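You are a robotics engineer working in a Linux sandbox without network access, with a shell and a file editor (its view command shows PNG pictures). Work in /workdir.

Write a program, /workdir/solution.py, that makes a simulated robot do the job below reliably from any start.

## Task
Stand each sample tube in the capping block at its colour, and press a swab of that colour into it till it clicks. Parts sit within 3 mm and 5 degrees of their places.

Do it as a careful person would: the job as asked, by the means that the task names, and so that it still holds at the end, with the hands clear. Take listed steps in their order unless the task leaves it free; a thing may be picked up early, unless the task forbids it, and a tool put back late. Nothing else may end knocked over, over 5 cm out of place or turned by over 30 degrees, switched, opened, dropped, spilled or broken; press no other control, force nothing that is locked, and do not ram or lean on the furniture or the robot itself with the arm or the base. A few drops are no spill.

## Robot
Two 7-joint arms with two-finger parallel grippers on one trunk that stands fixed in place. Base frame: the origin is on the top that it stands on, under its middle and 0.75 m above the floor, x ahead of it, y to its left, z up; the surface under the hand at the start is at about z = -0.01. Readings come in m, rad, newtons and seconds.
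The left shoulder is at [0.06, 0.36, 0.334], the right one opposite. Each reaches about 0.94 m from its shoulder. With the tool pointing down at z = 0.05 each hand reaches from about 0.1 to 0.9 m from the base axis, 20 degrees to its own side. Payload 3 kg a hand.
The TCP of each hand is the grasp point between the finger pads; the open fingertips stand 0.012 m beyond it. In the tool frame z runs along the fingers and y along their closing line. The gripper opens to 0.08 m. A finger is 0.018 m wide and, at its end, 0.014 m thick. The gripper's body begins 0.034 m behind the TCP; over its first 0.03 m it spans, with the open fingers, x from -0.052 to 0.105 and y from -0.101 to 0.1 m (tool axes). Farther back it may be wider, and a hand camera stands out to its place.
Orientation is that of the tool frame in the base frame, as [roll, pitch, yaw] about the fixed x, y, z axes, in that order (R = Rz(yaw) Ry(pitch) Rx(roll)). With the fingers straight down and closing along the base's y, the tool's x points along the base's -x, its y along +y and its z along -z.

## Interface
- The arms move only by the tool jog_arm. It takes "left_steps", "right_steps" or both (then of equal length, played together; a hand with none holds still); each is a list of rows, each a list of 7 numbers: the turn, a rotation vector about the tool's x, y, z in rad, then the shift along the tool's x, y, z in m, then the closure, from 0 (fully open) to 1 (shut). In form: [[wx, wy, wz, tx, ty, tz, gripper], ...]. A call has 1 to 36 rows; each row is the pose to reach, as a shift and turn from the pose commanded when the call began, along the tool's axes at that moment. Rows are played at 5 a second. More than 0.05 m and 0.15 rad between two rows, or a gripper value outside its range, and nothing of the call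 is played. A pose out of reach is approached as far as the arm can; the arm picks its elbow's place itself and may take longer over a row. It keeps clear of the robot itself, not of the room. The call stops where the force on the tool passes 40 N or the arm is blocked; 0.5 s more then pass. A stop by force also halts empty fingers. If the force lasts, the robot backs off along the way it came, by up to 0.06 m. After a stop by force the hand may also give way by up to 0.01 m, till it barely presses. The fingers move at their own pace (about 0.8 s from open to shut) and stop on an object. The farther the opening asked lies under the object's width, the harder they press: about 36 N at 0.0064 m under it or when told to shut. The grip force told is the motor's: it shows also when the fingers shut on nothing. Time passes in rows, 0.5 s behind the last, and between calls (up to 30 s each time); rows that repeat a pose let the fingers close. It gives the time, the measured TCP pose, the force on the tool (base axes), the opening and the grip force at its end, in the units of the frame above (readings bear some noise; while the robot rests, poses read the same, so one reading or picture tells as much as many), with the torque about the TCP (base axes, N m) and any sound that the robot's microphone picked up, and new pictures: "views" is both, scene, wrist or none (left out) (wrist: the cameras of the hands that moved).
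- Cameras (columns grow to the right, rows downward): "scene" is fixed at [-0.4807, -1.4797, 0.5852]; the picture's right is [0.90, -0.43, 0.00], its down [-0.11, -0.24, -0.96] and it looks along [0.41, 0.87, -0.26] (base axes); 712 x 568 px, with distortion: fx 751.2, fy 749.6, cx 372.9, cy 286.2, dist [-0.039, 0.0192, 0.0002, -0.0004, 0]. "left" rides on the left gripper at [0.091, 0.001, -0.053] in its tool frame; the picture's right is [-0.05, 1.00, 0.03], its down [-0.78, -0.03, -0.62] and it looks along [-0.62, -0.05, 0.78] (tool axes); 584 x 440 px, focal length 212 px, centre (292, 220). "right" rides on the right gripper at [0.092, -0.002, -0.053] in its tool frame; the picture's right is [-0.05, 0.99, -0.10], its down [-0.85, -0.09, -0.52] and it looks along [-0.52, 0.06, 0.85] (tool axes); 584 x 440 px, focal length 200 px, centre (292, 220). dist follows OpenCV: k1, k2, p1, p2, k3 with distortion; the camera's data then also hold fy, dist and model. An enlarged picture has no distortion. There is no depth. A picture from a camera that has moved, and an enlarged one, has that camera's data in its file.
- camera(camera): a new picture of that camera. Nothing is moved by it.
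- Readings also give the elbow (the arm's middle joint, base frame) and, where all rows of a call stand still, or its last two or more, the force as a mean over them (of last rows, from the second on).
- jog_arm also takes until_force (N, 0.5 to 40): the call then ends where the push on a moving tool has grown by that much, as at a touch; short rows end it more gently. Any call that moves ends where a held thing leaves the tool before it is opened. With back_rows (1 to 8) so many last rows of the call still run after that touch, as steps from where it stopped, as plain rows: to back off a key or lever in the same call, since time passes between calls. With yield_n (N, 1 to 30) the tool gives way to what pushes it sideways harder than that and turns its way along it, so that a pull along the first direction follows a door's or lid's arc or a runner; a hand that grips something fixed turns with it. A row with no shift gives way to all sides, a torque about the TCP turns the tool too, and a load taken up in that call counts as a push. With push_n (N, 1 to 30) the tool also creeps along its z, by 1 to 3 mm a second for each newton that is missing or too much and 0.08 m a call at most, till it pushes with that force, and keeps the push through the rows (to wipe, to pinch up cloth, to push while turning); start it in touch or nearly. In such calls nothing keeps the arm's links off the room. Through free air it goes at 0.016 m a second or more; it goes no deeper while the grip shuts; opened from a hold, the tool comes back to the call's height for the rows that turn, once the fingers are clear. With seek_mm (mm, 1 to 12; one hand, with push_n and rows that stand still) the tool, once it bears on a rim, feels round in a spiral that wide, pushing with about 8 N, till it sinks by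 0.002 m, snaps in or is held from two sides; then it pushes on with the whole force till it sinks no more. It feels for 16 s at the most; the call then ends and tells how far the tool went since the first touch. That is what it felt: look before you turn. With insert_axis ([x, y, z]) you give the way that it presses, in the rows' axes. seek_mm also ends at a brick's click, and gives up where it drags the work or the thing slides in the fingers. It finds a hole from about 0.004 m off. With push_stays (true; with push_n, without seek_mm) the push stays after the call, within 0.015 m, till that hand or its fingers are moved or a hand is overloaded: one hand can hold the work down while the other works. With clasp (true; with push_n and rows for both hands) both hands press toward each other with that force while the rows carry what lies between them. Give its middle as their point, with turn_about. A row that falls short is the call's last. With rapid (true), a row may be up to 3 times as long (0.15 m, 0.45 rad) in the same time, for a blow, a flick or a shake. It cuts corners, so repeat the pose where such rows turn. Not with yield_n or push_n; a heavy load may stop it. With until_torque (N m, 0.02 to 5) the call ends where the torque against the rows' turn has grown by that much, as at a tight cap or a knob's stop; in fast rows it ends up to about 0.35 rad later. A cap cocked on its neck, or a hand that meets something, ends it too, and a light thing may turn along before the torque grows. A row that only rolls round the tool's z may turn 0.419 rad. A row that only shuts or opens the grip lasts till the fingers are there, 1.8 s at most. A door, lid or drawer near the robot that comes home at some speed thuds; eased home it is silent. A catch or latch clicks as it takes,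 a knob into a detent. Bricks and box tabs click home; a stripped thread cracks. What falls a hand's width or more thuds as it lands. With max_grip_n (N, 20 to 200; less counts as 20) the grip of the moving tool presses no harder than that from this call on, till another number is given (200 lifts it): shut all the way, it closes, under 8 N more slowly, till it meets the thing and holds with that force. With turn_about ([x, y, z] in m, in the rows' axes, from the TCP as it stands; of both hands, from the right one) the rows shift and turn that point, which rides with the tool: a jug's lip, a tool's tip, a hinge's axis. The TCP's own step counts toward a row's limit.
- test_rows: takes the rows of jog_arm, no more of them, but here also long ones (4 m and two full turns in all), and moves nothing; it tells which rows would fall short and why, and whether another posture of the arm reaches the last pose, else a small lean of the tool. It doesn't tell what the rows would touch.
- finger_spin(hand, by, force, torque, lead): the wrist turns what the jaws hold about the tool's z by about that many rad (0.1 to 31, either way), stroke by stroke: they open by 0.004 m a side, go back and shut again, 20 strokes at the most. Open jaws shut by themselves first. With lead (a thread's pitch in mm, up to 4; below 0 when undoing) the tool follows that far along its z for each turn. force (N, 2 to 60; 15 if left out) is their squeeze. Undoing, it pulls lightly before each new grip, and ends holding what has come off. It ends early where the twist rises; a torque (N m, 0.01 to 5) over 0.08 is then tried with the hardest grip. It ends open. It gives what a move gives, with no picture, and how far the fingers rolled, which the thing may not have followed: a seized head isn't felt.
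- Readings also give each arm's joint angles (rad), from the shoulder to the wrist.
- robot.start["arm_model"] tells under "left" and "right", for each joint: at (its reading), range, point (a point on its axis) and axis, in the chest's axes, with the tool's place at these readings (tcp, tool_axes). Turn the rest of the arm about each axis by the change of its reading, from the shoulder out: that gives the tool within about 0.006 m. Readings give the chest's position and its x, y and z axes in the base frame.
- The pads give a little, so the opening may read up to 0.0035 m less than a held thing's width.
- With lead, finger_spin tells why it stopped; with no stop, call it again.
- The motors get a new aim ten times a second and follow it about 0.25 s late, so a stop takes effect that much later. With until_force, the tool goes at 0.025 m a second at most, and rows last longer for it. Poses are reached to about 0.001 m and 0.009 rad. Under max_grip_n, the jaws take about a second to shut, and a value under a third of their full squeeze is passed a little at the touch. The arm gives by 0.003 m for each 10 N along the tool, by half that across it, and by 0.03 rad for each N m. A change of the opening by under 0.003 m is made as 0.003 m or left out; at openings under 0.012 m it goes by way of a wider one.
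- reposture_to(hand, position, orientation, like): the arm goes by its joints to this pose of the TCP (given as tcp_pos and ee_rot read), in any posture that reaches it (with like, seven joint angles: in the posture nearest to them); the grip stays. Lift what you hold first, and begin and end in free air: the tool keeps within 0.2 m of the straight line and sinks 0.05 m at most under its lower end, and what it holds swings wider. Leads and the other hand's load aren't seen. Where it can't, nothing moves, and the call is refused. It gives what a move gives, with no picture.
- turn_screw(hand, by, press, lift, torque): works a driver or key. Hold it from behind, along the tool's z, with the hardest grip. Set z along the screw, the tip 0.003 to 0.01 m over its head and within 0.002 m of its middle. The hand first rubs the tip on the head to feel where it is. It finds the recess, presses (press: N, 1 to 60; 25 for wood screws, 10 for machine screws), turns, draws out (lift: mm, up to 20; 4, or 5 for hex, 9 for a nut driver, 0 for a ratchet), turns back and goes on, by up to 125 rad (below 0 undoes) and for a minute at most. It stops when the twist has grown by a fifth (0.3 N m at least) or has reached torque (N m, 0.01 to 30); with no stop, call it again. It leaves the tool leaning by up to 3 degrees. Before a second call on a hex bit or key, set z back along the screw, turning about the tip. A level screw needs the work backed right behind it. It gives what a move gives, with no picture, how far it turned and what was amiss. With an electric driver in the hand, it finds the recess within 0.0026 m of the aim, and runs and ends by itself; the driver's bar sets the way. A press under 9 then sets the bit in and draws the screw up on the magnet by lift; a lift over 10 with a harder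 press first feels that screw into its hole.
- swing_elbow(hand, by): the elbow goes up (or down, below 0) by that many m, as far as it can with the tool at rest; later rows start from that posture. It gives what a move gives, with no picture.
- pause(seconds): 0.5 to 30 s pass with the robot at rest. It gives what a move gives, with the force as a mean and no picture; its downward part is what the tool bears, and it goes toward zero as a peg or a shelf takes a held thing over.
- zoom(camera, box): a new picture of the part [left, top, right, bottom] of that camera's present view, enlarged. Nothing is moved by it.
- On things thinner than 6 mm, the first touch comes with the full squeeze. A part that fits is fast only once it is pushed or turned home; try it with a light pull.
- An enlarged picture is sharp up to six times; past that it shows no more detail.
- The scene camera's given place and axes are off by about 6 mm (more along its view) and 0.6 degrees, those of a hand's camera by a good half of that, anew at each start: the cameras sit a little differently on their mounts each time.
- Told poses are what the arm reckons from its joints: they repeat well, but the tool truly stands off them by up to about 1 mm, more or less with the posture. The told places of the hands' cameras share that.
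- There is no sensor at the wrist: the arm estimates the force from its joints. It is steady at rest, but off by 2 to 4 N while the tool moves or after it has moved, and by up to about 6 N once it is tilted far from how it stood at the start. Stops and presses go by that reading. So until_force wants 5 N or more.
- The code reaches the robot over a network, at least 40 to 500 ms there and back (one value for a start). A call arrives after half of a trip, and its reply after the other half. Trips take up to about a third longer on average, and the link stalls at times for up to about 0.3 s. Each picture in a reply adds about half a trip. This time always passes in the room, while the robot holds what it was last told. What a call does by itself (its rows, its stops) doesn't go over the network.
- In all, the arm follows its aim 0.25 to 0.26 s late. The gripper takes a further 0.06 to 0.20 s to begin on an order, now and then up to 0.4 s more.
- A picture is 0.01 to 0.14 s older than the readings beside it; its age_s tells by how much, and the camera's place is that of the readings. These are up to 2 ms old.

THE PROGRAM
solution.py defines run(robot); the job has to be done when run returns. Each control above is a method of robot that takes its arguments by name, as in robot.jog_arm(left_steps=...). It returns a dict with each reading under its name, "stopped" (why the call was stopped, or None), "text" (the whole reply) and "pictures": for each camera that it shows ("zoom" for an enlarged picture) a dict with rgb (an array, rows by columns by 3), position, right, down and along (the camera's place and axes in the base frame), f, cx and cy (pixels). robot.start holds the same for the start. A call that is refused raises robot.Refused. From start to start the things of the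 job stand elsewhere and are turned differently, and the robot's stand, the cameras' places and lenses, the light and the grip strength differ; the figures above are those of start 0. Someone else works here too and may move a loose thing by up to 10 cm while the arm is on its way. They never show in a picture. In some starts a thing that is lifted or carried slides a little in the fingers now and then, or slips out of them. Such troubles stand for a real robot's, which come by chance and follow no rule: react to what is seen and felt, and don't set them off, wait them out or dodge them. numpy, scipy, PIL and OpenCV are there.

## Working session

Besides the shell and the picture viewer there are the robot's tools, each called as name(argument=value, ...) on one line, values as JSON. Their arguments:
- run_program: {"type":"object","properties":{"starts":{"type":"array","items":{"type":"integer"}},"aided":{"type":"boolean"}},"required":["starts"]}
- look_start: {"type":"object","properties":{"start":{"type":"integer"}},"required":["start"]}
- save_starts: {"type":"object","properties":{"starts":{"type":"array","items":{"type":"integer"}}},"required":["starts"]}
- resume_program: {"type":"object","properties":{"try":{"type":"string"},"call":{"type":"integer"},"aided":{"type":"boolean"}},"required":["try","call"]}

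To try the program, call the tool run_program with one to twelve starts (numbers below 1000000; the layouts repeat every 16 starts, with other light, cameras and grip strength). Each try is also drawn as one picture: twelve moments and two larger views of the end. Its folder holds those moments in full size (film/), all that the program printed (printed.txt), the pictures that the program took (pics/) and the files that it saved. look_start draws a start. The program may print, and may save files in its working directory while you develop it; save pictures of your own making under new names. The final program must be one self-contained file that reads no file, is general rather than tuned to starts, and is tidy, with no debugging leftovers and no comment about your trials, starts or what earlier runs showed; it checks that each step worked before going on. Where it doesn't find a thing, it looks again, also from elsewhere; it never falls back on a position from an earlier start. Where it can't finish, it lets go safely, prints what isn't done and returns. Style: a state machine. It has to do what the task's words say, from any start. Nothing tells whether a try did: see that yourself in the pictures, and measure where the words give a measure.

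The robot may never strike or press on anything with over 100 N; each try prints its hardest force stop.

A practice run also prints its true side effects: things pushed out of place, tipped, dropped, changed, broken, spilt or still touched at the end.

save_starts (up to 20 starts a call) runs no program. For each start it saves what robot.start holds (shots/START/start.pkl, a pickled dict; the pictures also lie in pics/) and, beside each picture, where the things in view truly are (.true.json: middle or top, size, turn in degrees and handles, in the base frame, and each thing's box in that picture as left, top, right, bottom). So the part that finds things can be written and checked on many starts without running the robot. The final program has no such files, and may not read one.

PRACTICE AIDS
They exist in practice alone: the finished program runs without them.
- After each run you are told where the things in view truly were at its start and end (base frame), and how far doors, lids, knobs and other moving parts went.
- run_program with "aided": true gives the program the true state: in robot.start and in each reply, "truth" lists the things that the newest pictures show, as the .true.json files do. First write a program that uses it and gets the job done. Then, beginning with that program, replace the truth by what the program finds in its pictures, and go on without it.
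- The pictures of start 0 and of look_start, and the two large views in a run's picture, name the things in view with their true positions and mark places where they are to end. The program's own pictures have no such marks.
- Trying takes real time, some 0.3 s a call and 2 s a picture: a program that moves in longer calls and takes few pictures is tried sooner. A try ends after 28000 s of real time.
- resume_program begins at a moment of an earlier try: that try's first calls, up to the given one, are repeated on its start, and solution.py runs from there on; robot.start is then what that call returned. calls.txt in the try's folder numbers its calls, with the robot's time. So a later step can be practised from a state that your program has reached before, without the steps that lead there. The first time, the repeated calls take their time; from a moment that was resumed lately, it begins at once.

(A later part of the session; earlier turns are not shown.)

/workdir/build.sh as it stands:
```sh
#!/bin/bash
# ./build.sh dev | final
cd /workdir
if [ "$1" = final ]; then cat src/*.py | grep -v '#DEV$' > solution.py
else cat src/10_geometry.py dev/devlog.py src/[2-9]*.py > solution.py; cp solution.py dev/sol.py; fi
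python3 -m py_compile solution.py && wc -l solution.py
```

run_program(starts=[100,101,102,103,104,105,106,107,108,109,110,111])

```text
start 100: the program ran to its end; ended at 674 s after 423 calls; force stops 0; side effects: none; picture: runs/020_start100/film.png
truly, at the start (base frame, m): red sample tube middle [0.175, -0.254, 0.048], turned -177.0 degrees; blue sample tube middle [0.225, -0.266, 0.048], turned -86.0 degrees; green sample tube middle [0.185, -0.212, 0.048], turned 139.0 degrees; red sample tube middle [0.194, -0.169, 0.048], turned -14.0 degrees; blue sample tube middle [0.235, -0.223, 0.048], turned -13.0 degrees; green sample tube middle [0.245, -0.18, 0.048], turned -121.0 degrees; red capped swab middle [0.295, 0.205, 0.064], turned 145.0 degrees; blue capped swab middle [0.27, 0.241, 0.064], turned 27.0 degrees; green capped swab middle [0.363, 0.198, 0.064], turned 89.0 degrees; red capped swab middle [0.338, 0.234, 0.064], turned -72.0 degrees; blue capped swab middle [0.313, 0.271, 0.064], turned 73.0 degrees; green capped swab middle [0.32, 0.169, 0.064], turned -49.0 degrees; leaflet middle [0.541, -0.091, 0.125], turned -96.0 degrees; taped carton of sample tubes middle [0.599, 0.477, 0.072], turned -91.0 degrees; white swab holder middle [0.316, 0.22, 0.043], turned 125.0 degrees
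truly, at the end (base frame, m): red sample tube middle [0.172, 0.034, 0.048], turned -171.0 degrees; blue sample tube middle [0.167, -0.006, 0.048], turned -87.0 degrees; green sample tube middle [0.163, -0.046, 0.048], turned 138.0 degrees; red sample tube middle [0.187, 0.153, 0.048], turned -4.0 degrees; blue sample tube middle [0.183, 0.114, 0.048], turned -13.0 degrees; green sample tube middle [0.177, 0.074, 0.048], turned -120.0 degrees; red capped swab middle [0.172, 0.034, 0.068], turned 105.0 degrees; blue capped swab middle [0.167, -0.006, 0.068], turned 26.0 degrees; green capped swab middle [0.177, 0.074, 0.068], turned 98.0 degrees; red capped swab middle [0.187, 0.154, 0.068], turned -53.0 degrees; blue capped swab middle [0.183, 0.114, 0.068], turned 72.0 degrees; green capped swab middle [0.163, -0.046, 0.068], turned -37.0 degrees
PRESS_SWAB: the plug of the red swab did not enter the tube
Done: all tubes stand at their colours, and all swabs have clicked.

start 101: the program ran to its end; ended at 574 s after 357 calls; force stops 0; side effects: none; picture: runs/020_start101/film.png
truly, at the start (base frame, m): red sample tube middle [0.54, 0.294, 0.051], turned 81.0 degrees; blue sample tube middle [0.532, 0.346, 0.051], turned 161.0 degrees; green sample tube middle [0.496, 0.288, 0.051], turned -44.0 degrees; red sample tube middle [0.488, 0.339, 0.051], turned -173.0 degrees; blue sample tube middle [0.453, 0.281, 0.051], turned 123.0 degrees; green sample tube middle [0.445, 0.332, 0.051], turned 95.0 degrees; red capped swab middle [0.204, 0.011, 0.067], turned -146.0 degrees; blue capped swab middle [0.269, -0.008, 0.067], turned 152.0 degrees; green capped swab middle [0.233, -0.033, 0.067], turned 48.0 degrees; red capped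 swab middle [0.277, 0.06, 0.067], turned 0.0 degrees; blue capped swab middle [0.241, 0.035, 0.067], turned 80.0 degrees; green capped swab middle [0.306, 0.016, 0.067], turned 35.0 degrees; leaflet middle [0.57, -0.003, 0.128], turned -140.0 degrees; white tube holder middle [0.492, 0.313, 0.009], turned -171.0 degrees; taped carton of sample tubes middle [0.859, 0.291, 0.075], turned -132.0 degrees
truly, at the end (base frame, m): red sample tube middle [0.369, 0.293, 0.051], turned 82.0 degrees; blue sample tube middle [0.342, 0.264, 0.051], turned 141.0 degrees; green sample tube middle [0.314, 0.235, 0.051], turned -34.0 degrees; red sample tube middle [0.287, 0.206, 0.051], turned 167.0 degrees; blue sample tube middle [0.26, 0.176, 0.051], turned 134.0 degrees; green sample tube middle [0.232, 0.147, 0.051], turned 106.0 degrees; red capped swab middle [0.287, 0.206, 0.071], turned -143.0 degrees; blue capped swab middle [0.26, 0.176, 0.071], turned 164.0 degrees; green capped swab middle [0.314, 0.235, 0.071], turned 48.0 degrees; red capped swab middle [0.369, 0.293, 0.071], turned 0.0 degrees; blue capped swab middle [0.342, 0.264, 0.071], turned 81.0 degrees; green capped swab middle [0.232, 0.147, 0.071], turned 46.0 degrees
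Done: all tubes stand at their colours, and all swabs have clicked.

start 102: the program ran to its end; ended at 616 s after 358 calls; force stops 0; side effects: none; picture: runs/020_start102/film.png
truly, at the start (base frame, m): red sample tube middle [0.319, -0.22, 0.055], turned 11.0 degrees; blue sample tube middle [0.268, -0.228, 0.055], turned -11.0 degrees; green sample tube middle [0.326, -0.264, 0.055], turned 61.0 degrees; red sample tube middle [0.275, -0.272, 0.055], turned -69.0 degrees; blue sample tube middle [0.333, -0.307, 0.055], turned -164.0 degrees; green sample tube middle [0.281, -0.315, 0.055], turned -137.0 degrees; red capped swab middle [0.144, 0.241, 0.071], turned 36.0 degrees; blue capped swab middle [0.223, 0.176, 0.071], turned -139.0 degrees; green capped swab middle [0.174, 0.158, 0.071], turned -104.0 degrees; red capped swab middle [0.208, 0.217, 0.071], turned 21.0 degrees; blue capped swab middle [0.193, 0.259, 0.071], turned -19.0 degrees; green capped swab middle [0.159, 0.2, 0.071], turned 54.0 degrees; leaflet middle [0.567, -0.067, 0.132], turned -81.0 degrees; taped carton of sample tubes middle [0.55, 0.441, 0.079], turned -94.0 degrees; white tube holder middle [0.3, -0.268, 0.013], turned -81.0 degrees
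truly, at the end (base frame, m): red sample tube middle [0.192, 0.057, 0.055], turned 10.0 degrees; blue sample tube middle [0.194, 0.017, 0.055], turned -13.0 degrees; green sample tube middle [0.195, -0.024, 0.055], turned 61.0 degrees; red sample tube middle [0.196, -0.063, 0.055], turned -70.0 degrees; blue sample tube middle [0.197, -0.103, 0.055], turned -174.0 degrees; green sample tube middle [0.199, -0.143, 0.055], turned -137.0 degrees; red capped swab middle [0.196, -0.063, 0.075], turned 18.0 degrees; blue capped swab middle [0.193, 0.017, 0.075], turned -140.0 degrees; green capped swab middle [0.195, -0.024, 0.075], turned -115.0 degrees; red capped swab middle [0.192, 0.057, 0.075], turned 13.0 degrees; blue capped swab middle [0.197, -0.103, 0.075], turned 42.0 degrees; green capped swab middle [0.199, -0.143, 0.075], turned 104.0 degrees
Done: all tubes stand at their colours, and all swabs have clicked.

start 103: the program ran to its end; ended at 597 s after 355 calls; force stops 0; side effects: none; picture: runs/020_start103/film.png
truly, at the start (base frame, m): red sample tube middle [0.309, 0.31, 0.05], turned 134.0 degrees; blue sample tube middle [0.257, 0.307, 0.05], turned 128.0 degrees; green sample tube middle [0.312, 0.266, 0.05], turned -82.0 degrees; red sample tube middle [0.262, 0.219, 0.05], turned 117.0 degrees; blue sample tube middle [0.314, 0.222, 0.05], turned 140.0 degrees; green sample tube middle [0.26, 0.263, 0.05], turned 110.0 degrees; red capped swab middle [0.251, -0.244, 0.066], turned -134.0 degrees; blue capped swab middle [0.236, -0.33, 0.066], turned -27.0 degrees; green capped swab middle [0.287, -0.34, 0.066], turned -128.0 degrees; red capped swab middle [0.243, -0.287, 0.066], turned 17.0 degrees;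 blue capped swab middle [0.295, -0.296, 0.066], turned 124.0 degrees; green capped swab middle [0.302, -0.253, 0.066], turned -176.0 degrees; leaflet middle [0.553, 0.022, 0.127], turned -97.0 degrees; taped carton of sample tubes middle [0.634, 0.443, 0.074], turned -97.0 degrees; white swab holder middle [0.269, -0.292, 0.045], turned -100.0 degrees; white tube holder middle [0.286, 0.265, 0.008], turned -87.0 degrees
truly, at the end (base frame, m): red sample tube middle [0.206, -0.027, 0.05], turned 124.0 degrees; blue sample tube middle [0.205, -0.068, 0.05], turned 137.0 degrees; green sample tube middle [0.21, 0.012, 0.05], turned -83.0 degrees; red sample tube middle [0.216, 0.092, 0.05], turned 117.0 degrees; blue sample tube middle [0.212, 0.053, 0.05], turned 141.0 degrees; green sample tube middle [0.201, -0.107, 0.05], turned 101.0 degrees; red capped swab middle [0.216, 0.092, 0.07], turned -124.0 degrees; blue capped swab middle [0.205, -0.068, 0.07], turned -29.0 degrees; green capped swab middle [0.201, -0.107, 0.07], turned -126.0 degrees; red capped swab middle [0.206, -0.027, 0.07], turned 17.0 degrees; blue capped swab middle [0.212, 0.053, 0.07], turned 132.0 degrees; green capped swab middle [0.21, 0.012, 0.07], turned -171.0 degrees
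Done: all tubes stand at their colours, and all swabs have clicked.

start 104: the program ran to its end; ended at 629 s after 358 calls; force stops 0; side effects: none; picture: runs/020_start104/film.png
truly, at the start (base frame, m): red sample tube middle [0.255, 0.408, 0.055], turned -108.0 degrees; blue sample tube middle [0.205, 0.396, 0.055], turned 10.0 degrees; green sample tube middle [0.266, 0.366, 0.055], turned 62.0 degrees; red sample tube middle [0.225, 0.311, 0.055], turned 143.0 degrees; blue sample tube middle [0.276, 0.323, 0.055], turned 110.0 degrees; green sample tube middle [0.215, 0.353, 0.055], turned 21.0 degrees; red capped swab middle [0.086, -0.226, 0.071], turned -63.0 degrees; blue capped swab middle [0.133, -0.203, 0.071], turned -63.0 degrees; green capped swab middle [0.046, -0.148, 0.071], turned -113.0 degrees; red capped swab middle [0.113, -0.163, 0.071], turned -83.0 degrees; blue capped swab middle [0.066, -0.187, 0.071], turned -63.0 degrees; green capped swab middle [0.093, -0.124, 0.071], turned 18.0 degrees; leaflet middle [0.57, -0.059, 0.131], turned -93.0 degrees; taped carton of sample tubes middle [0.646, 0.531, 0.079], turned -98.0 degrees; white tube holder middle [0.24, 0.36, 0.013], turned -76.0 degrees
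truly, at the end (base frame, m): red sample tube middle [0.213, 0.065, 0.055], turned -128.0 degrees; blue sample tube middle [0.21, 0.025, 0.055], turned -39.0 degrees; green sample tube middle [0.218, 0.105, 0.055], turned 52.0 degrees; red sample tube middle [0.223, 0.184, 0.055], turned 143.0 degrees; blue sample tube middle [0.22, 0.145, 0.055], turned 108.0 degrees; green sample tube middle [0.207, -0.014, 0.055], turned 10.0 degrees; red capped swab middle [0.213, 0.065, 0.075], turned -82.0 degrees; blue capped swab middle [0.22, 0.145, 0.075], turned 167.0 degrees; green capped swab middle [0.218, 0.105, 0.075], turned -82.0 degrees; red capped swab middle [0.223, 0.184, 0.075], turned 106.0 degrees; blue capped swab middle [0.21, 0.025, 0.075], turned -41.0 degrees; green capped swab middle [0.207, -0.014, 0.075], turned 37.0 degrees
Done: all tubes stand at their colours, and all swabs have clicked.

start 105: the program ran to its end; ended at 602 s after 390 calls; force stops 0; side effects: none; picture: runs/020_start105/film.png
truly, at the start (base frame, m): red sample tube middle [0.218, -0.053, 0.048], turned -137.0 degrees; blue sample tube middle [0.204, -0.003, 0.048], turned 49.0 degrees; green sample tube middle [0.119, -0.026, 0.048], turned 109.0 degrees; red sample tube middle [0.175, -0.065, 0.048], turned -67.0 degrees; blue sample tube middle [0.133, -0.076, 0.048], turned 43.0 degrees; green sample tube middle [0.161, -0.015, 0.048], turned 74.0 degrees; red capped swab middle [0.401, 0.134, 0.064], turned 4.0 degrees; blue capped swab middle [0.431, 0.217, 0.064], turned -113.0 degrees; green capped swab middle [0.45, 0.117, 0.064], turned -36.0 degrees; red capped swab middle [0.465, 0.158, 0.064], turned -33.0 degrees; blue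 capped swab middle [0.416, 0.176, 0.064], turned 20.0 degrees; green capped swab middle [0.48, 0.199, 0.064], turned 157.0 degrees; leaflet middle [0.573, 0.001, 0.125], turned -140.0 degrees; white swab holder middle [0.44, 0.167, 0.043], turned -110.0 degrees; white tube holder middle [0.168, -0.04, 0.006], turned -165.0 degrees; taped carton of sample tubes middle [0.873, 0.252, 0.072], turned -138.0 degrees
truly, at the end (base frame, m): red sample tube middle [0.328, 0.265, 0.048], turned -127.0 degrees; blue sample tube middle [0.299, 0.237, 0.048], turned 50.0 degrees; green sample tube middle [0.185, 0.124, 0.048], turned 109.0 degrees; red sample tube middle [0.241, 0.18, 0.048], turned -66.0 degrees; blue sample tube middle [0.213, 0.152, 0.048], turned 24.0 degrees; green sample tube middle [0.27, 0.208, 0.048], turned 104.0 degrees; red capped swab middle [0.328, 0.265, 0.068], turned -7.0 degrees; blue capped swab middle [0.299, 0.237, 0.068], turned -82.0 degrees; green capped swab middle [0.185, 0.124, 0.068], turned 25.0 degrees; red capped swab middle [0.241, 0.18, 0.068], turned -54.0 degrees; blue capped swab middle [0.213, 0.152, 0.068], turned 40.0 degrees; green capped swab middle [0.27, 0.208, 0.068], turned 147.0 degrees
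Done: all tubes stand at their colours, and all swabs have clicked.

start 106: the program ran to its end; ended at 755 s after 441 calls; force stops 0; side effects: none; picture: runs/020_start106/film.png
truly, at the start (base frame, m): red sample tube middle [0.471, 0.351, 0.048], turned 122.0 degrees; blue sample tube middle [0.473, 0.419, 0.048], turned -86.0 degrees; green sample tube middle [0.505, 0.378, 0.048], turned -142.0 degrees; red sample tube middle [0.438, 0.392, 0.048], turned 179.0 degrees; blue sample tube middle [0.436, 0.324, 0.048], turned 50.0 degrees; green sample tube middle [0.404, 0.364, 0.048], turned 46.0 degrees; red capped swab middle [0.252, 0.005, 0.064], turned 71.0 degrees; blue capped swab middle [0.292, -0.028, 0.064], turned -31.0 degrees; green capped swab middle [0.31, 0.072, 0.064], turned 47.0 degrees; red capped swab middle [0.32, 0.005, 0.064], turned -94.0 degrees; blue capped swab middle [0.281, 0.039, 0.064], turned -140.0 degrees; green capped swab middle [0.349, 0.038, 0.064], turned -28.0 degrees; leaflet middle [0.58, 0.042, 0.124], turned -131.0 degrees; white tube holder middle [0.455, 0.371, 0.006], turned -141.0 degrees; white swab holder middle [0.301, 0.022, 0.043], turned -131.0 degrees
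truly, at the end (base frame, m): red sample tube middle [0.363, 0.299, 0.048], turned 112.0 degrees; blue sample tube middle [0.253, 0.182, 0.048], turned -142.0 degrees; green sample tube middle [0.225, 0.154, 0.048], turned 176.0 degrees; red sample tube middle [0.28, 0.212, 0.048], turned 140.0 degrees; blue sample tube middle [0.335, 0.27, 0.048], turned 62.0 degrees; green sample tube middle [0.307, 0.242, 0.048], turned 46.0 degrees; red capped swab middle [0.363, 0.299, 0.068], turned 171.0 degrees; blue capped swab middle [0.335, 0.27, 0.068], turned -21.0 degrees; green capped swab middle [0.307, 0.242, 0.068], turned 47.0 degrees; red capped swab middle [0.28, 0.212, 0.068], turned -81.0 degrees; blue capped swab middle [0.253, 0.182, 0.068], turned -129.0 degrees; green capped swab middle [0.225, 0.154, 0.068], turned -8.0 degrees
Done: all tubes stand at their colours, and all swabs have clicked.

start 107: the program ran to its end; ended at 637 s after 347 calls; force stops 0; side effects: none; picture: runs/020_start107/film.png
truly, at the start (base frame, m): red sample tube middle [0.155, -0.021, 0.055], turned 91.0 degrees; blue sample tube middle [0.116, 0.058, 0.055], turned 115.0 degrees; green sample tube middle [0.201, 0.002, 0.055], turned -14.0 degrees; red sample tube middle [0.135, 0.018, 0.055], turned -138.0 degrees; blue sample tube middle [0.162, 0.081, 0.055], turned 161.0 degrees; green sample tube middle [0.182, 0.041, 0.055], turned -91.0 degrees; red capped swab middle [0.408, -0.516, 0.071], turned -87.0 degrees; blue capped swab middle [0.457, -0.469, 0.071], turned -139.0 degrees; green capped swab middle [0.403, -0.428, 0.071], turned 136.0 degrees; red capped swab middle [0.46, -0.513, 0.071], turned 51.0 degrees; blue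 capped swab middle [0.405, -0.472, 0.071], turned -87.0 degrees; green capped swab middle [0.455, -0.426, 0.071], turned -10.0 degrees; leaflet middle [0.581, -0.084, 0.132], turned -85.0 degrees; white swab holder middle [0.431, -0.471, 0.05], turned -87.0 degrees
truly, at the end (base frame, m): red sample tube middle [0.277, -0.226, 0.055], turned 139.0 degrees; blue sample tube middle [0.271, -0.145, 0.055], turned 115.0 degrees; green sample tube middle [0.284, -0.304, 0.055], turned -15.0 degrees; red sample tube middle [0.269, -0.105, 0.055], turned -129.0 degrees; blue sample tube middle [0.281, -0.264, 0.055], turned 161.0 degrees; green sample tube middle [0.275, -0.186, 0.055], turned -100.0 degrees; red capped swab middle [0.277, -0.226, 0.076], turned -29.0 degrees; blue capped swab middle [0.281, -0.264, 0.076], turned -128.0 degrees; green capped swab middle [0.275, -0.186, 0.076], turned -173.0 degrees; red capped swab middle [0.269, -0.105, 0.076], turned 121.0 degrees; blue capped swab middle [0.271, -0.145, 0.076], turned 25.0 degrees; green capped swab middle [0.284, -0.304, 0.076], turned 12.0 degrees
Done: all tubes stand at their colours, and all swabs have clicked.

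start 108: the program ran to its end; ended at 611 s after 349 calls; force stops 0; side effects: none; picture: runs/020_start108/film.png
truly, at the start (base frame, m): red sample tube middle [0.368, 0.26, 0.047], turned -33.0 degrees; blue sample tube middle [0.345, 0.345, 0.047], turned -43.0 degrees; green sample tube middle [0.356, 0.302, 0.047], turned 93.0 degrees; red sample tube middle [0.318, 0.246, 0.047], turned 65.0 degrees; blue sample tube middle [0.295, 0.331, 0.047], turned 104.0 degrees; green sample tube middle [0.306, 0.289, 0.047], turned -22.0 degrees; red capped swab middle [0.067, -0.206, 0.063], turned -123.0 degrees; blue capped swab middle [0.111, -0.234, 0.063], turned -123.0 degrees; green capped swab middle [0.116, -0.132, 0.063], turned -123.0 degrees; red capped swab middle [0.135, -0.198, 0.063], turned -123.0 degrees; blue capped swab middle [0.091, -0.169, 0.063], turned -123.0 degrees; green capped swab middle [0.159, -0.161, 0.063], turned -123.0 degrees; white tube holder middle [0.331, 0.296, 0.005], turned -75.0 degrees; leaflet middle [0.588, 0.017, 0.123], turned -101.0 degrees; taped carton of sample tubes middle [0.592, 0.53, 0.071], turned -83.0 degrees
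truly, at the end (base frame, m): red sample tube middle [0.227, 0.169, 0.047], turned -24.0 degrees; blue sample tube middle [0.224, 0.009, 0.047], turned -43.0 degrees; green sample tube middle [0.224, -0.032, 0.047], turned 93.0 degrees; red sample tube middle [0.225, 0.048, 0.047], turned 64.0 degrees; blue sample tube middle [0.227, 0.129, 0.047], turned 104.0 degrees; green sample tube middle [0.227, 0.089, 0.047], turned -20.0 degrees; red capped swab middle [0.225, 0.048, 0.067], turned -144.0 degrees; blue capped swab middle [0.224, 0.009, 0.067], turned -82.0 degrees; green capped swab middle [0.224, -0.032, 0.067], turned -103.0 degrees; red capped swab middle [0.227, 0.169, 0.067], turned 175.0 degrees; blue capped swab middle [0.227, 0.129, 0.067], turned -94.0 degrees; green capped swab middle [0.227, 0.089, 0.067], turned -103.0 degrees
Done: all tubes stand at their colours, and all swabs have clicked.

start 109: the program ran to its end; ended at 794 s after 468 calls; force stops 0; side effects: none; picture: runs/020_start109/film.png
truly, at the start (base frame, m): red sample tube middle [0.326, 0.431, 0.05], turned 117.0 degrees; blue sample tube middle [0.377, 0.44, 0.05], turned 48.0 degrees; green sample tube middle [0.369, 0.483, 0.05], turned 87.0 degrees; red sample tube middle [0.318, 0.474, 0.05], turned -148.0 degrees; blue sample tube middle [0.385, 0.397, 0.05], turned -28.0 degrees; green sample tube middle [0.334, 0.387, 0.05], turned -8.0 degrees; red capped swab middle [0.106, 0.007, 0.066], turned 44.0 degrees; blue capped swab middle [0.158, 0.011, 0.066], turned 88.0 degrees; green capped swab middle [0.099, 0.094, 0.066], turned 123.0 degrees; red capped swab middle [0.103, 0.05, 0.066], turned 65.0 degrees; blue capped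 swab middle [0.154, 0.055, 0.066], turned 70.0 degrees; green capped swab middle [0.151, 0.099, 0.066], turned 160.0 degrees; leaflet middle [0.574, 0.218, 0.127], turned -92.0 degrees; white tube holder middle [0.352, 0.435, 0.008], turned -80.0 degrees; taped carton of sample tubes middle [0.637, 0.67, 0.074], turned -92.0 degrees
truly, at the end (base frame, m): red sample tube middle [0.251, 0.313, 0.05], turned 167.0 degrees; blue sample tube middle [0.242, 0.153, 0.05], turned 58.0 degrees; green sample tube middle [0.238, 0.114, 0.05], turned 8.0 degrees; red sample tube middle [0.244, 0.194, 0.05], turned 171.0 degrees; blue sample tube middle [0.248, 0.274, 0.05], turned 141.0 degrees; green sample tube middle [0.246, 0.234, 0.05], turned -8.0 degrees; red capped swab middle [0.251, 0.313, 0.07], turned 33.0 degrees; blue capped swab middle [0.248, 0.274, 0.07], turned 90.0 degrees; green capped swab middle [0.238, 0.114, 0.07], turned 153.0 degrees; red capped swab middle [0.244, 0.194, 0.07], turned 65.0 degrees; blue capped swab middle [0.242, 0.153, 0.07], turned 60.0 degrees; green capped swab middle [0.246, 0.234, 0.07], turned 151.0 degrees
RELEASE: the right hand fell short
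Done: all tubes stand at their colours, and all swabs have clicked.

start 110: the program ran to its end; ended at 611 s after 364 calls; force stops 0; side effects: none; picture: runs/020_start110/film.png
truly, at the start (base frame, m): red sample tube middle [0.37, 0.326, 0.047], turned 111.0 degrees; blue sample tube middle [0.318, 0.323, 0.047], turned 129.0 degrees; green sample tube middle [0.373, 0.282, 0.047], turned -106.0 degrees; red sample tube middle [0.321, 0.279, 0.047], turned -124.0 degrees; blue sample tube middle [0.376, 0.239, 0.047], turned 20.0 degrees; green sample tube middle [0.324, 0.235, 0.047], turned -107.0 degrees; red capped swab middle [0.141, -0.205, 0.063], turned -74.0 degrees; blue capped swab middle [0.219, -0.139, 0.063], turned -154.0 degrees; green capped swab middle [0.17, -0.122, 0.063], turned -109.0 degrees; red capped swab middle [0.205, -0.18, 0.063], turned -92.0 degrees; blue capped swab middle [0.156, -0.163, 0.063], turned 10.0 degrees; green capped swab middle [0.19, -0.222, 0.063], turned -52.0 degrees; taped carton of sample tubes middle [0.612, 0.506, 0.071], turned -88.0 degrees; leaflet middle [0.603, -0.013, 0.124], turned -93.0 degrees; white tube holder middle [0.347, 0.281, 0.005], turned -86.0 degrees; white swab holder middle [0.18, -0.172, 0.042], turned -109.0 degrees
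truly, at the end (base frame, m): red sample tube middle [0.214, 0.054, 0.047], turned 112.0 degrees; blue sample tube middle [0.211, 0.014, 0.047], turned 130.0 degrees; green sample tube middle [0.208, -0.026, 0.047], turned -107.0 degrees; red sample tube middle [0.223, 0.174, 0.047], turned -113.0 degrees; blue sample tube middle [0.219, 0.135, 0.047], turned 30.0 degrees; green sample tube middle [0.216, 0.095, 0.047], turned -98.0 degrees; red capped swab middle [0.214, 0.054, 0.067], turned -55.0 degrees; blue capped swab middle [0.219, 0.135, 0.067], turned -145.0 degrees; green capped swab middle [0.216, 0.095, 0.067], turned -98.0 degrees; red capped swab middle [0.223, 0.174, 0.067], turned -86.0 degrees; blue capped swab middle [0.211, 0.014, 0.067], turned 20.0 degrees; green capped swab middle [0.208, -0.026, 0.067], turned -41.0 degrees
Done: all tubes stand at their colours, and all swabs have clicked.

start 111: the program ran to its end; ended at 900 s after 498 calls; force stops 0; side effects: none; picture: runs/020_start111/film.png
truly, at the start (base frame, m): red sample tube middle [0.388, -0.333, 0.048], turned 117.0 degrees; blue sample tube middle [0.379, -0.376, 0.048], turned -117.0 degrees; green sample tube middle [0.338, -0.322, 0.048], turned 42.0 degrees; red sample tube middle [0.329, -0.365, 0.048], turned -121.0 degrees; blue sample tube middle [0.37, -0.419, 0.048], turned 77.0 degrees; green sample tube middle [0.319, -0.408, 0.048], turned -90.0 degrees; red capped swab middle [0.14, 0.097, 0.064], turned 40.0 degrees; blue capped swab middle [0.192, 0.101, 0.064], turned -91.0 degrees; green capped swab middle [0.134, 0.185, 0.064], turned 112.0 degrees; red capped swab middle [0.185, 0.188, 0.064], turned 76.0 degrees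; blue capped swab middle [0.137, 0.141, 0.064], turned -16.0 degrees; green capped swab middle [0.189, 0.145, 0.064], turned 147.0 degrees; leaflet middle [0.545, -0.031, 0.125], turned -99.0 degrees; white tube holder middle [0.354, -0.371, 0.006], turned -102.0 degrees
truly, at the end (base frame, m): red sample tube middle [0.226, 0.012, 0.048], turned 175.0 degrees; blue sample tube middle [0.222, -0.147, 0.048], turned 10.0 degrees; green sample tube middle [0.223, -0.067, 0.048], turned 42.0 degrees; red sample tube middle [0.223, -0.107, 0.048], turned -120.0 degrees; blue sample tube middle [0.224, -0.028, 0.048], turned 148.0 degrees; green sample tube middle [0.22, -0.187, 0.048], turned 30.0 degrees; red capped swab middle [0.226, 0.012, 0.069], turned 30.0 degrees; blue capped swab middle [0.224, -0.028, 0.069], turned -101.0 degrees; green capped swab middle [0.223, -0.067, 0.069], turned 95.0 degrees; red capped swab middle [0.223, -0.107, 0.069], turned 67.0 degrees; blue capped swab middle [0.222, -0.147, 0.069], turned -77.0 degrees; green capped swab middle [0.22, -0.187, 0.069], turned 117.0 degrees
PRESS_SWAB: the plug of the blue swab did not enter the tube
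PRESS_SWAB: the plug of the blue swab did not enter the tube
PRESS_SWAB: the plug of the blue swab did not enter the tube
Done: all tubes stand at their colours, and all swabs have clicked.
```

View /workdir/runs/020_start111/film.png

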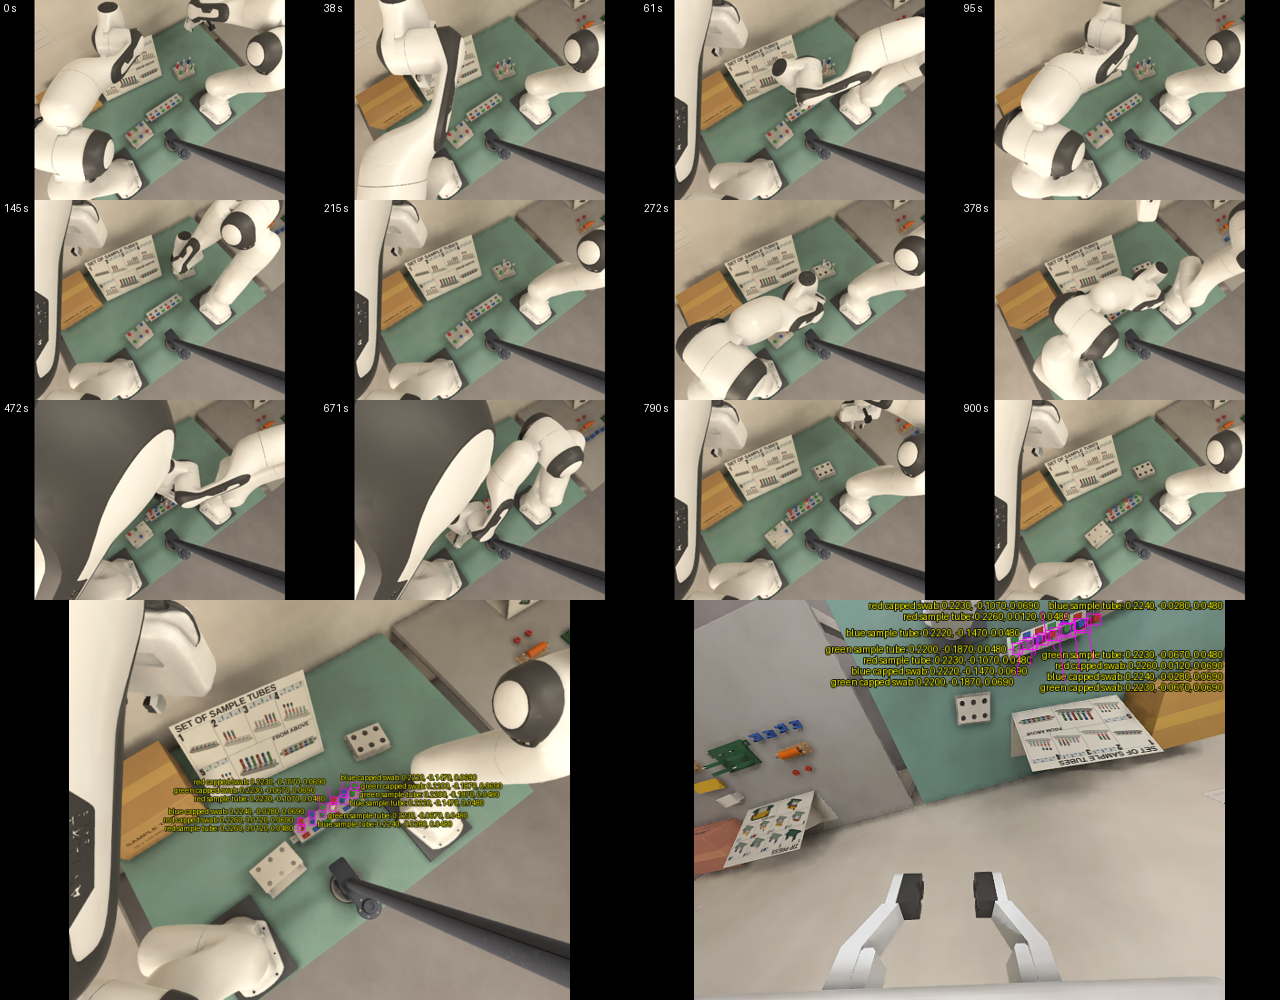

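```bash
cd /workdir && cp solution.py /tmp/final_020.py && rm -rf /tmp/src_020 && cp -r src /tmp/src_020 && ./build.sh dev && ls runs/020_start111/pics | wc -l
```

```text
1944 solution.py
278
```

run_program(starts=[100,109,111], aided=true)

```text
start 100: the program ran to its end; ended at 651 s after 381 calls; force stops 0; side effects: none; picture: runs/021_start100/film.png
truly, at the start (base frame, m): red sample tube middle [0.175, -0.254, 0.048], turned -177.0 degrees; blue sample tube middle [0.225, -0.266, 0.048], turned -86.0 degrees; green sample tube middle [0.185, -0.212, 0.048], turned 139.0 degrees; red sample tube middle [0.194, -0.169, 0.048], turned -14.0 degrees; blue sample tube middle [0.235, -0.223, 0.048], turned -13.0 degrees; green sample tube middle [0.245, -0.18, 0.048], turned -121.0 degrees; red capped swab middle [0.295, 0.205, 0.064], turned 145.0 degrees; blue capped swab middle [0.27, 0.241, 0.064], turned 27.0 degrees; green capped swab middle [0.363, 0.198, 0.064], turned 89.0 degrees; red capped swab middle [0.338, 0.234, 0.064], turned -72.0 degrees; blue capped swab middle [0.313, 0.271, 0.064], turned 73.0 degrees; green capped swab middle [0.32, 0.169, 0.064], turned -49.0 degrees; leaflet middle [0.541, -0.091, 0.125], turned -96.0 degrees; taped carton of sample tubes middle [0.599, 0.477, 0.072], turned -91.0 degrees; white swab holder middle [0.316, 0.22, 0.043], turned 125.0 degrees
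truly, at the end (base frame, m): red sample tube middle [0.173, 0.034, 0.048], turned -156.0 degrees; blue sample tube middle [0.167, -0.006, 0.048], turned -85.0 degrees; green sample tube middle [0.178, 0.073, 0.048], turned 150.0 degrees; red sample tube middle [0.187, 0.154, 0.048], turned 36.0 degrees; blue sample tube middle [0.182, 0.114, 0.048], turned -3.0 degrees; green sample tube middle [0.164, -0.046, 0.048], turned -121.0 degrees; red capped swab middle [0.173, 0.033, 0.068], turned 154.0 degrees; blue capped swab middle [0.167, -0.006, 0.068], turned 27.0 degrees; green capped swab middle [0.178, 0.073, 0.068], turned 109.0 degrees; red capped swab middle [0.187, 0.153, 0.068], turned -52.0 degrees; blue capped swab middle [0.182, 0.114, 0.068], turned 72.0 degrees; green capped swab middle [0.164, -0.046, 0.068], turned -39.0 degrees
Done: all tubes stand at their colours, and all swabs have clicked.

start 109: the program ran to its end; ended at 752 s after 424 calls; force stops 0; side effects: none; picture: runs/021_start109/film.png
truly, at the start (base frame, m): red sample tube middle [0.326, 0.431, 0.05], turned 117.0 degrees; blue sample tube middle [0.377, 0.44, 0.05], turned 48.0 degrees; green sample tube middle [0.369, 0.483, 0.05], turned 87.0 degrees; red sample tube middle [0.318, 0.474, 0.05], turned -148.0 degrees; blue sample tube middle [0.385, 0.397, 0.05], turned -28.0 degrees; green sample tube middle [0.334, 0.387, 0.05], turned -8.0 degrees; red capped swab middle [0.106, 0.007, 0.066], turned 44.0 degrees; blue capped swab middle [0.158, 0.011, 0.066], turned 88.0 degrees; green capped swab middle [0.099, 0.094, 0.066], turned 123.0 degrees; red capped swab middle [0.103, 0.05, 0.066], turned 65.0 degrees; blue capped swab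 middle [0.154, 0.055, 0.066], turned 70.0 degrees; green capped swab middle [0.151, 0.099, 0.066], turned 160.0 degrees; leaflet middle [0.574, 0.218, 0.127], turned -92.0 degrees; white tube holder middle [0.352, 0.435, 0.008], turned -80.0 degrees; taped carton of sample tubes middle [0.637, 0.67, 0.074], turned -92.0 degrees
truly, at the end (base frame, m): red sample tube middle [0.251, 0.314, 0.05], turned 167.0 degrees; blue sample tube middle [0.242, 0.154, 0.05], turned 65.0 degrees; green sample tube middle [0.239, 0.114, 0.05], turned 8.0 degrees; red sample tube middle [0.244, 0.194, 0.05], turned 141.0 degrees; blue sample tube middle [0.249, 0.273, 0.05], turned -28.0 degrees; green sample tube middle [0.246, 0.234, 0.05], turned -4.0 degrees; red capped swab middle [0.251, 0.314, 0.07], turned 33.0 degrees; blue capped swab middle [0.249, 0.273, 0.07], turned 89.0 degrees; green capped swab middle [0.239, 0.114, 0.07], turned 143.0 degrees; red capped swab middle [0.244, 0.194, 0.07], turned 66.0 degrees; blue capped swab middle [0.242, 0.154, 0.07], turned 60.0 degrees; green capped swab middle [0.246, 0.234, 0.07], turned 161.0 degrees
Done: all tubes stand at their colours, and all swabs have clicked.

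start 111: the program ran to its end; ended at 640 s after 375 calls; force stops 0; side effects: none; picture: runs/021_start111/film.png
truly, at the start (base frame, m): red sample tube middle [0.388, -0.333, 0.048], turned 117.0 degrees; blue sample tube middle [0.379, -0.376, 0.048], turned -117.0 degrees; green sample tube middle [0.338, -0.322, 0.048], turned 42.0 degrees; red sample tube middle [0.329, -0.365, 0.048], turned -121.0 degrees; blue sample tube middle [0.37, -0.419, 0.048], turned 77.0 degrees; green sample tube middle [0.319, -0.408, 0.048], turned -90.0 degrees; red capped swab middle [0.14, 0.097, 0.064], turned 40.0 degrees; blue capped swab middle [0.192, 0.101, 0.064], turned -91.0 degrees; green capped swab middle [0.134, 0.185, 0.064], turned 112.0 degrees; red capped swab middle [0.185, 0.188, 0.064], turned 76.0 degrees; blue capped swab middle [0.137, 0.141, 0.064], turned -16.0 degrees; green capped swab middle [0.189, 0.145, 0.064], turned 147.0 degrees; leaflet middle [0.545, -0.031, 0.125], turned -99.0 degrees; white tube holder middle [0.354, -0.371, 0.006], turned -102.0 degrees
truly, at the end (base frame, m): red sample tube middle [0.226, 0.012, 0.048], turned 167.0 degrees; blue sample tube middle [0.224, -0.027, 0.048], turned -45.0 degrees; green sample tube middle [0.224, -0.069, 0.048], turned 42.0 degrees; red sample tube middle [0.222, -0.107, 0.048], turned -120.0 degrees; blue sample tube middle [0.221, -0.148, 0.048], turned 138.0 degrees; green sample tube middle [0.22, -0.187, 0.048], turned 120.0 degrees; red capped swab middle [0.226, 0.012, 0.069], turned 30.0 degrees; blue capped swab middle [0.224, -0.027, 0.069], turned -101.0 degrees; green capped swab middle [0.22, -0.187, 0.069], turned 172.0 degrees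; red capped swab middle [0.222, -0.107, 0.069], turned 73.0 degrees; blue capped swab middle [0.221, -0.148, 0.069], turned -46.0 degrees; green capped swab middle [0.224, -0.069, 0.069], turned 146.0 degrees
Done: all tubes stand at their colours, and all swabs have clicked.
```

```bash
cd /workdir && head -5 runs/020_start111/calls.txt; ls runs/020_start111/pics | sed -n '1,8p;150,156p'; awk '{printf "%s:%s:%s ", $1,$2,substr($4,1,1)}' runs/020_start111/calls.txt | cut -c2100-6000; echo; python3 dev/stats.py 021; grep -h "^plug\|^pressed\|^cap " runs/021_start111/log.txt runs/021_start100/log.txt | tr '\n' ';'
```

```text
1 0.1 s test_rows
2 3.0 s jog_arm
3 3.1 s zoom
4 3.3 s test_rows
5 6.6 s jog_arm
000_left.json
000_left.png
000_right.json
000_right.png
000_scene.json
000_scene.png
003_zoom.json
003_zoom.png
352_zoom.png
354_zoom.json
354_zoom.png
357_zoom.json
357_zoom.png
361_zoom.json
361_zoom.png
91:373.5:z 192:377.6:t 193:384.5:j 194:384.7:t 195:384.9:t 196:390.5:j 197:390.6:z 198:391.7:j 199:393.9:j 200:395.4:j 201:397.4:j 202:400.2:j 203:400.4:z 204:401.4:j 205:407.7:j 206:407.8:z 207:409.0:j 208:412.1:j 209:412.9:j 210:413.7:j 211:414.6:j 212:415.4:j 213:417.1:j 214:418.1:j 215:418.3:z 216:421.2:t 217:423.6:j 218:423.8:z 219:424.8:j 220:427.0:j 221:428.5:j 222:430.5:j 223:433.2:j 224:433.3:z 225:434.4:j 226:440.4:j 227:440.6:z 228:444.2:j 229:445.0:j 230:445.9:j 231:446.7:j 232:447.5:j 233:448.4:j 234:449.2:j 235:450.5:j 236:451.5:j 237:451.6:z 238:453.3:t 239:455.7:j 240:456.8:r 241:457.0:t 242:461.4:j 243:461.5:z 244:462.6:j 245:464.9:j 246:466.4:j 247:468.4:j 248:472.2:j 249:472.4:z 250:473.5:j 251:479.8:j 252:479.9:z 253:481.1:j 254:484.1:j 255:484.9:j 256:485.9:j 257:486.8:j 258:487.6:j 259:488.4:j 260:489.3:j 261:490.9:j 262:492.0:j 263:492.1:z 264:494.4:t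 265:496.6:j 266:496.8:t 267:500.2:j 268:500.4:z 269:501.5:j 270:503.7:j 271:505.1:j 272:507.2:j 273:511.2:j 274:511.4:z 275:512.4:j 276:513.2:j 277:519.5:j 278:519.6:z 279:520.8:j 280:523.5:j 281:524.4:j 282:525.2:j 283:526.1:j 284:527.0:j 285:527.8:j 286:528.6:j 287:529.9:j 288:530.9:j 289:531.0:z 290:532.6:t 291:535.0:j 292:535.9:r 293:536.1:t 294:539.8:j 295:539.9:z 296:541.1:j 297:541.9:j 298:544.1:j 299:545.6:j 300:547.6:j 301:551.9:j 302:552.0:z 303:553.0:j 304:553.9:j 305:560.1:j 306:560.3:z 307:561.5:j 308:563.1:j 309:563.3:z 310:564.9:j 311:565.1:z 312:582.3:j 313:583.7:j 314:583.8:z 315:584.8:t 316:586.8:j 317:588.5:j 318:588.6:z 319:589.6:j 320:595.9:j 321:596.0:z 322:597.4:j 323:599.0:j 324:599.1:z 325:600.7:j 326:600.8:z 327:618.2:j 328:619.7:j 329:619.8:z 330:620.8:t 331:622.8:j 332:624.7:j 333:624.8:z 334:625.8:j 335:631.9:j 336:632.0:z 337:633.2:j 338:635.1:j 339:635.3:z 340:636.9:j 341:637.1:z 342:654.3:j 343:655.7:j 344:655.8:z 345:656.8:t 346:658.8:j 347:662.5:j 348:662.6:z 349:663.6:j 350:664.5:j 351:670.7:j 352:672.7:j 353:672.9:z 354:674.4:j 355:674.6:z 356:678.4:j 357:679.8:j 358:680.6:j 359:681.9:j 360:682.9:j 361:683.1:z 362:683.5:t 363:691.3:j 364:692.7:j 365:694.4:r 366:694.5:t 367:698.6:j 368:698.7:z 369:698.9:z 370:699.1:z 371:699.3:t 372:702.3:j 373:702.4:z 374:702.6:z 375:702.8:z 376:703.0:z 377:703.2:t 378:708.2:j 379:709.5:r 380:709.6:t 381:714.1:j 382:714.2:z 383:714.4:z 384:714.6:z 385:714.8:t 386:717.9:j 387:719.1:s 388:719.2:z 389:719.4:z 390:719.6:z 391:720.0:z 392:750.1:t 393:755.4:j 394:756.6:r 395:756.8:t 396:760.6:j 397:760.8:z 398:761.0:z 399:761.1:z 400:761.4:t 401:763.4:j 402:763.6:z 403:763.8:z 404:764.0:z 405:764.2:z 406:764.4:z 407:764.6:t 408:768.2:j 409:768.4:z 410:768.6:z 411:768.8:z 412:769.0:t 413:773.8:j 414:774.0:t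 415:778.0:j 416:778.1:z 417:778.4:z 418:778.6:z 419:778.8:z 420:779.0:t 421:781.6:j 422:783.0:s 423:783.1:z 424:783.3:z 425:783.6:z 426:783.8:t 427:788.1:j 428:789.3:s 429:789.5:z 430:789.7:z 431:801.1:t 432:808.3:j 433:808.5:z 434:809.6:j 435:811.9:j 436:813.3:j 437:815.4:j 438:819.2:j 439:820.3:s 440:820.4:z 441:821.4:j 442:827.5:j 443:827.6:z 444:828.7:j 445:832.1:j 446:832.9:j 447:833.8:j 448:834.6:j 449:835.4:j 450:836.3:j 451:837.1:j 452:838.4:j 453:839.4:j 454:839.5:z 455:840.5:t 456:842.2:j 457:843.4:r 458:843.6:t 459:847.5:j 460:848.7:s 461:848.8:z 462:849.9:j 463:852.1:j 464:853.5:j 465:855.6:j 466:859.8:j 467:860.0:z 468:861.0:j 469:861.9:j 470:867.9:j 471:868.0:z 472:869.1:j 473:872.3:j 474:873.1:j 475:874.0:j 476:874.9:j 477:875.8:j 478:876.6:j 479:877.5:j 480:878.7:j 481:879.8:j 482:879.9:z 483:880.3:t 484:884.6:j 485:885.7:s 486:885.9:z 487:886.2:z 488:886.6:z 489:887.0:z 490:887.3:z 491:887.8:z 492:888.2:t 493:889.8:j 494:891.0:r 495:891.1:t 496:896.7:j 497:898.1:s 498:899.7:r 

== 021_start100 surveys 1 options 13 maxcost 2.79 loose [0.7 1.1 1.4] approach [1.  1.  1.4] held [1.3 1.5 4.4] tube [0.8 1.1 0.5] check [0.6 0.6 0.5] min held share [0.74, 0.74] min upright [0.74, 0.74] min stick [0.99, 0.99] 
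   pu0.8 pu24.8 pu1.5 pu0.8 pu0.6 pu0.2 pu1.0 pl0.2F pr-1.0T pl0.4F pr-0.4T pl1.0F pr0.7F pl5.7F pl4.4T pr5.1T pl0.6F pr0.6F pl6.1F pl4.6T pr4.4T pl0.3F pr-1.0T pl0.9F pr-0.4T
   ['275'] slide [ 0.  -0.2 -4.9] 0.01  ERR [ 0.3 -1.   3.9] tilt 0.3/0
   ['305'] slide [ 0.   0.  -5.3] 0.01  ERR [-0.5 -1.3  4.3] tilt 0.1/0
== 021_start109 surveys 1 options 13 maxcost 2.48 loose [1.6 1.2 1.2] approach [1.7 1.2 1.1] held [1.1 1.2 1.3] tube [0.9 0.7 0.2] check [0.9 0.9 0.6] min held share [0.87, 0.88] min upright [0.71, 0.74] min stick [0.99, 1.0] 
   pu23.7 pu23.7 pu-0.3 pu0.3 pu-0.2 pu-0.5 pu-0.6 pu23.8 pu-0.3 pl0.6F pr-0.5T pl0.8F pr-0.4T pl1.1F pr-0.1T pl1.9F pr0.9T pl0.8F pr-0.4T pl1.4F pr-0.1T
== 021_start111 surveys 1 options 14 maxcost 3.3 loose [1.8 1.5 5.1] approach [2.3 1.4 4.1] held [2.7 2.8 4. ] tube [1.2 1.6 0.9] check [1.5 2.2 0.9] min held share [0.79, 0.79] min upright [0.76, 0.76] min stick [0.99, 0.99] 
   pu0.2 pu0.8 pu-1.0 pu-0.6 pu1.2 pu-0.8 pl1.7F pr0.5T pl1.2F pr0.1T pl0.9F pr-0.2T pl1.8F pr0.4T pl10.9F pl4.8F pr3.5T pl1.7F pr0.6T
   ['321'] slide [-0.4  1.1 -0.6] 2.98  ERR [-2.7 -1.4  4. ] tilt 3.1/3
plug 1.7 False;pressed 0.5 True;plug 1.2 False;pressed 0.1 True;plug 0.9 False;pressed -0.2 True;plug 1.8 False;pressed 0.4 True;plug 10.9 False;plug 4.8 False;pressed 3.5 True;plug 1.7 False;pressed 0.6 True;plug 0.2 False;pressed -1.0 True;plug 0.4 False;pressed -0.4 True;plug 1.0 False;pressed 0.7 False;plug 5.7 False;plug 4.4 True;pressed 5.1 True;plug 0.6 False;pressed 0.6 False;plug 6.1 False;plug 4.6 True;pressed 4.4 True;plug 0.3 False;pressed -1.0 True;plug 0.9 False;pressed -0.4 True;
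```

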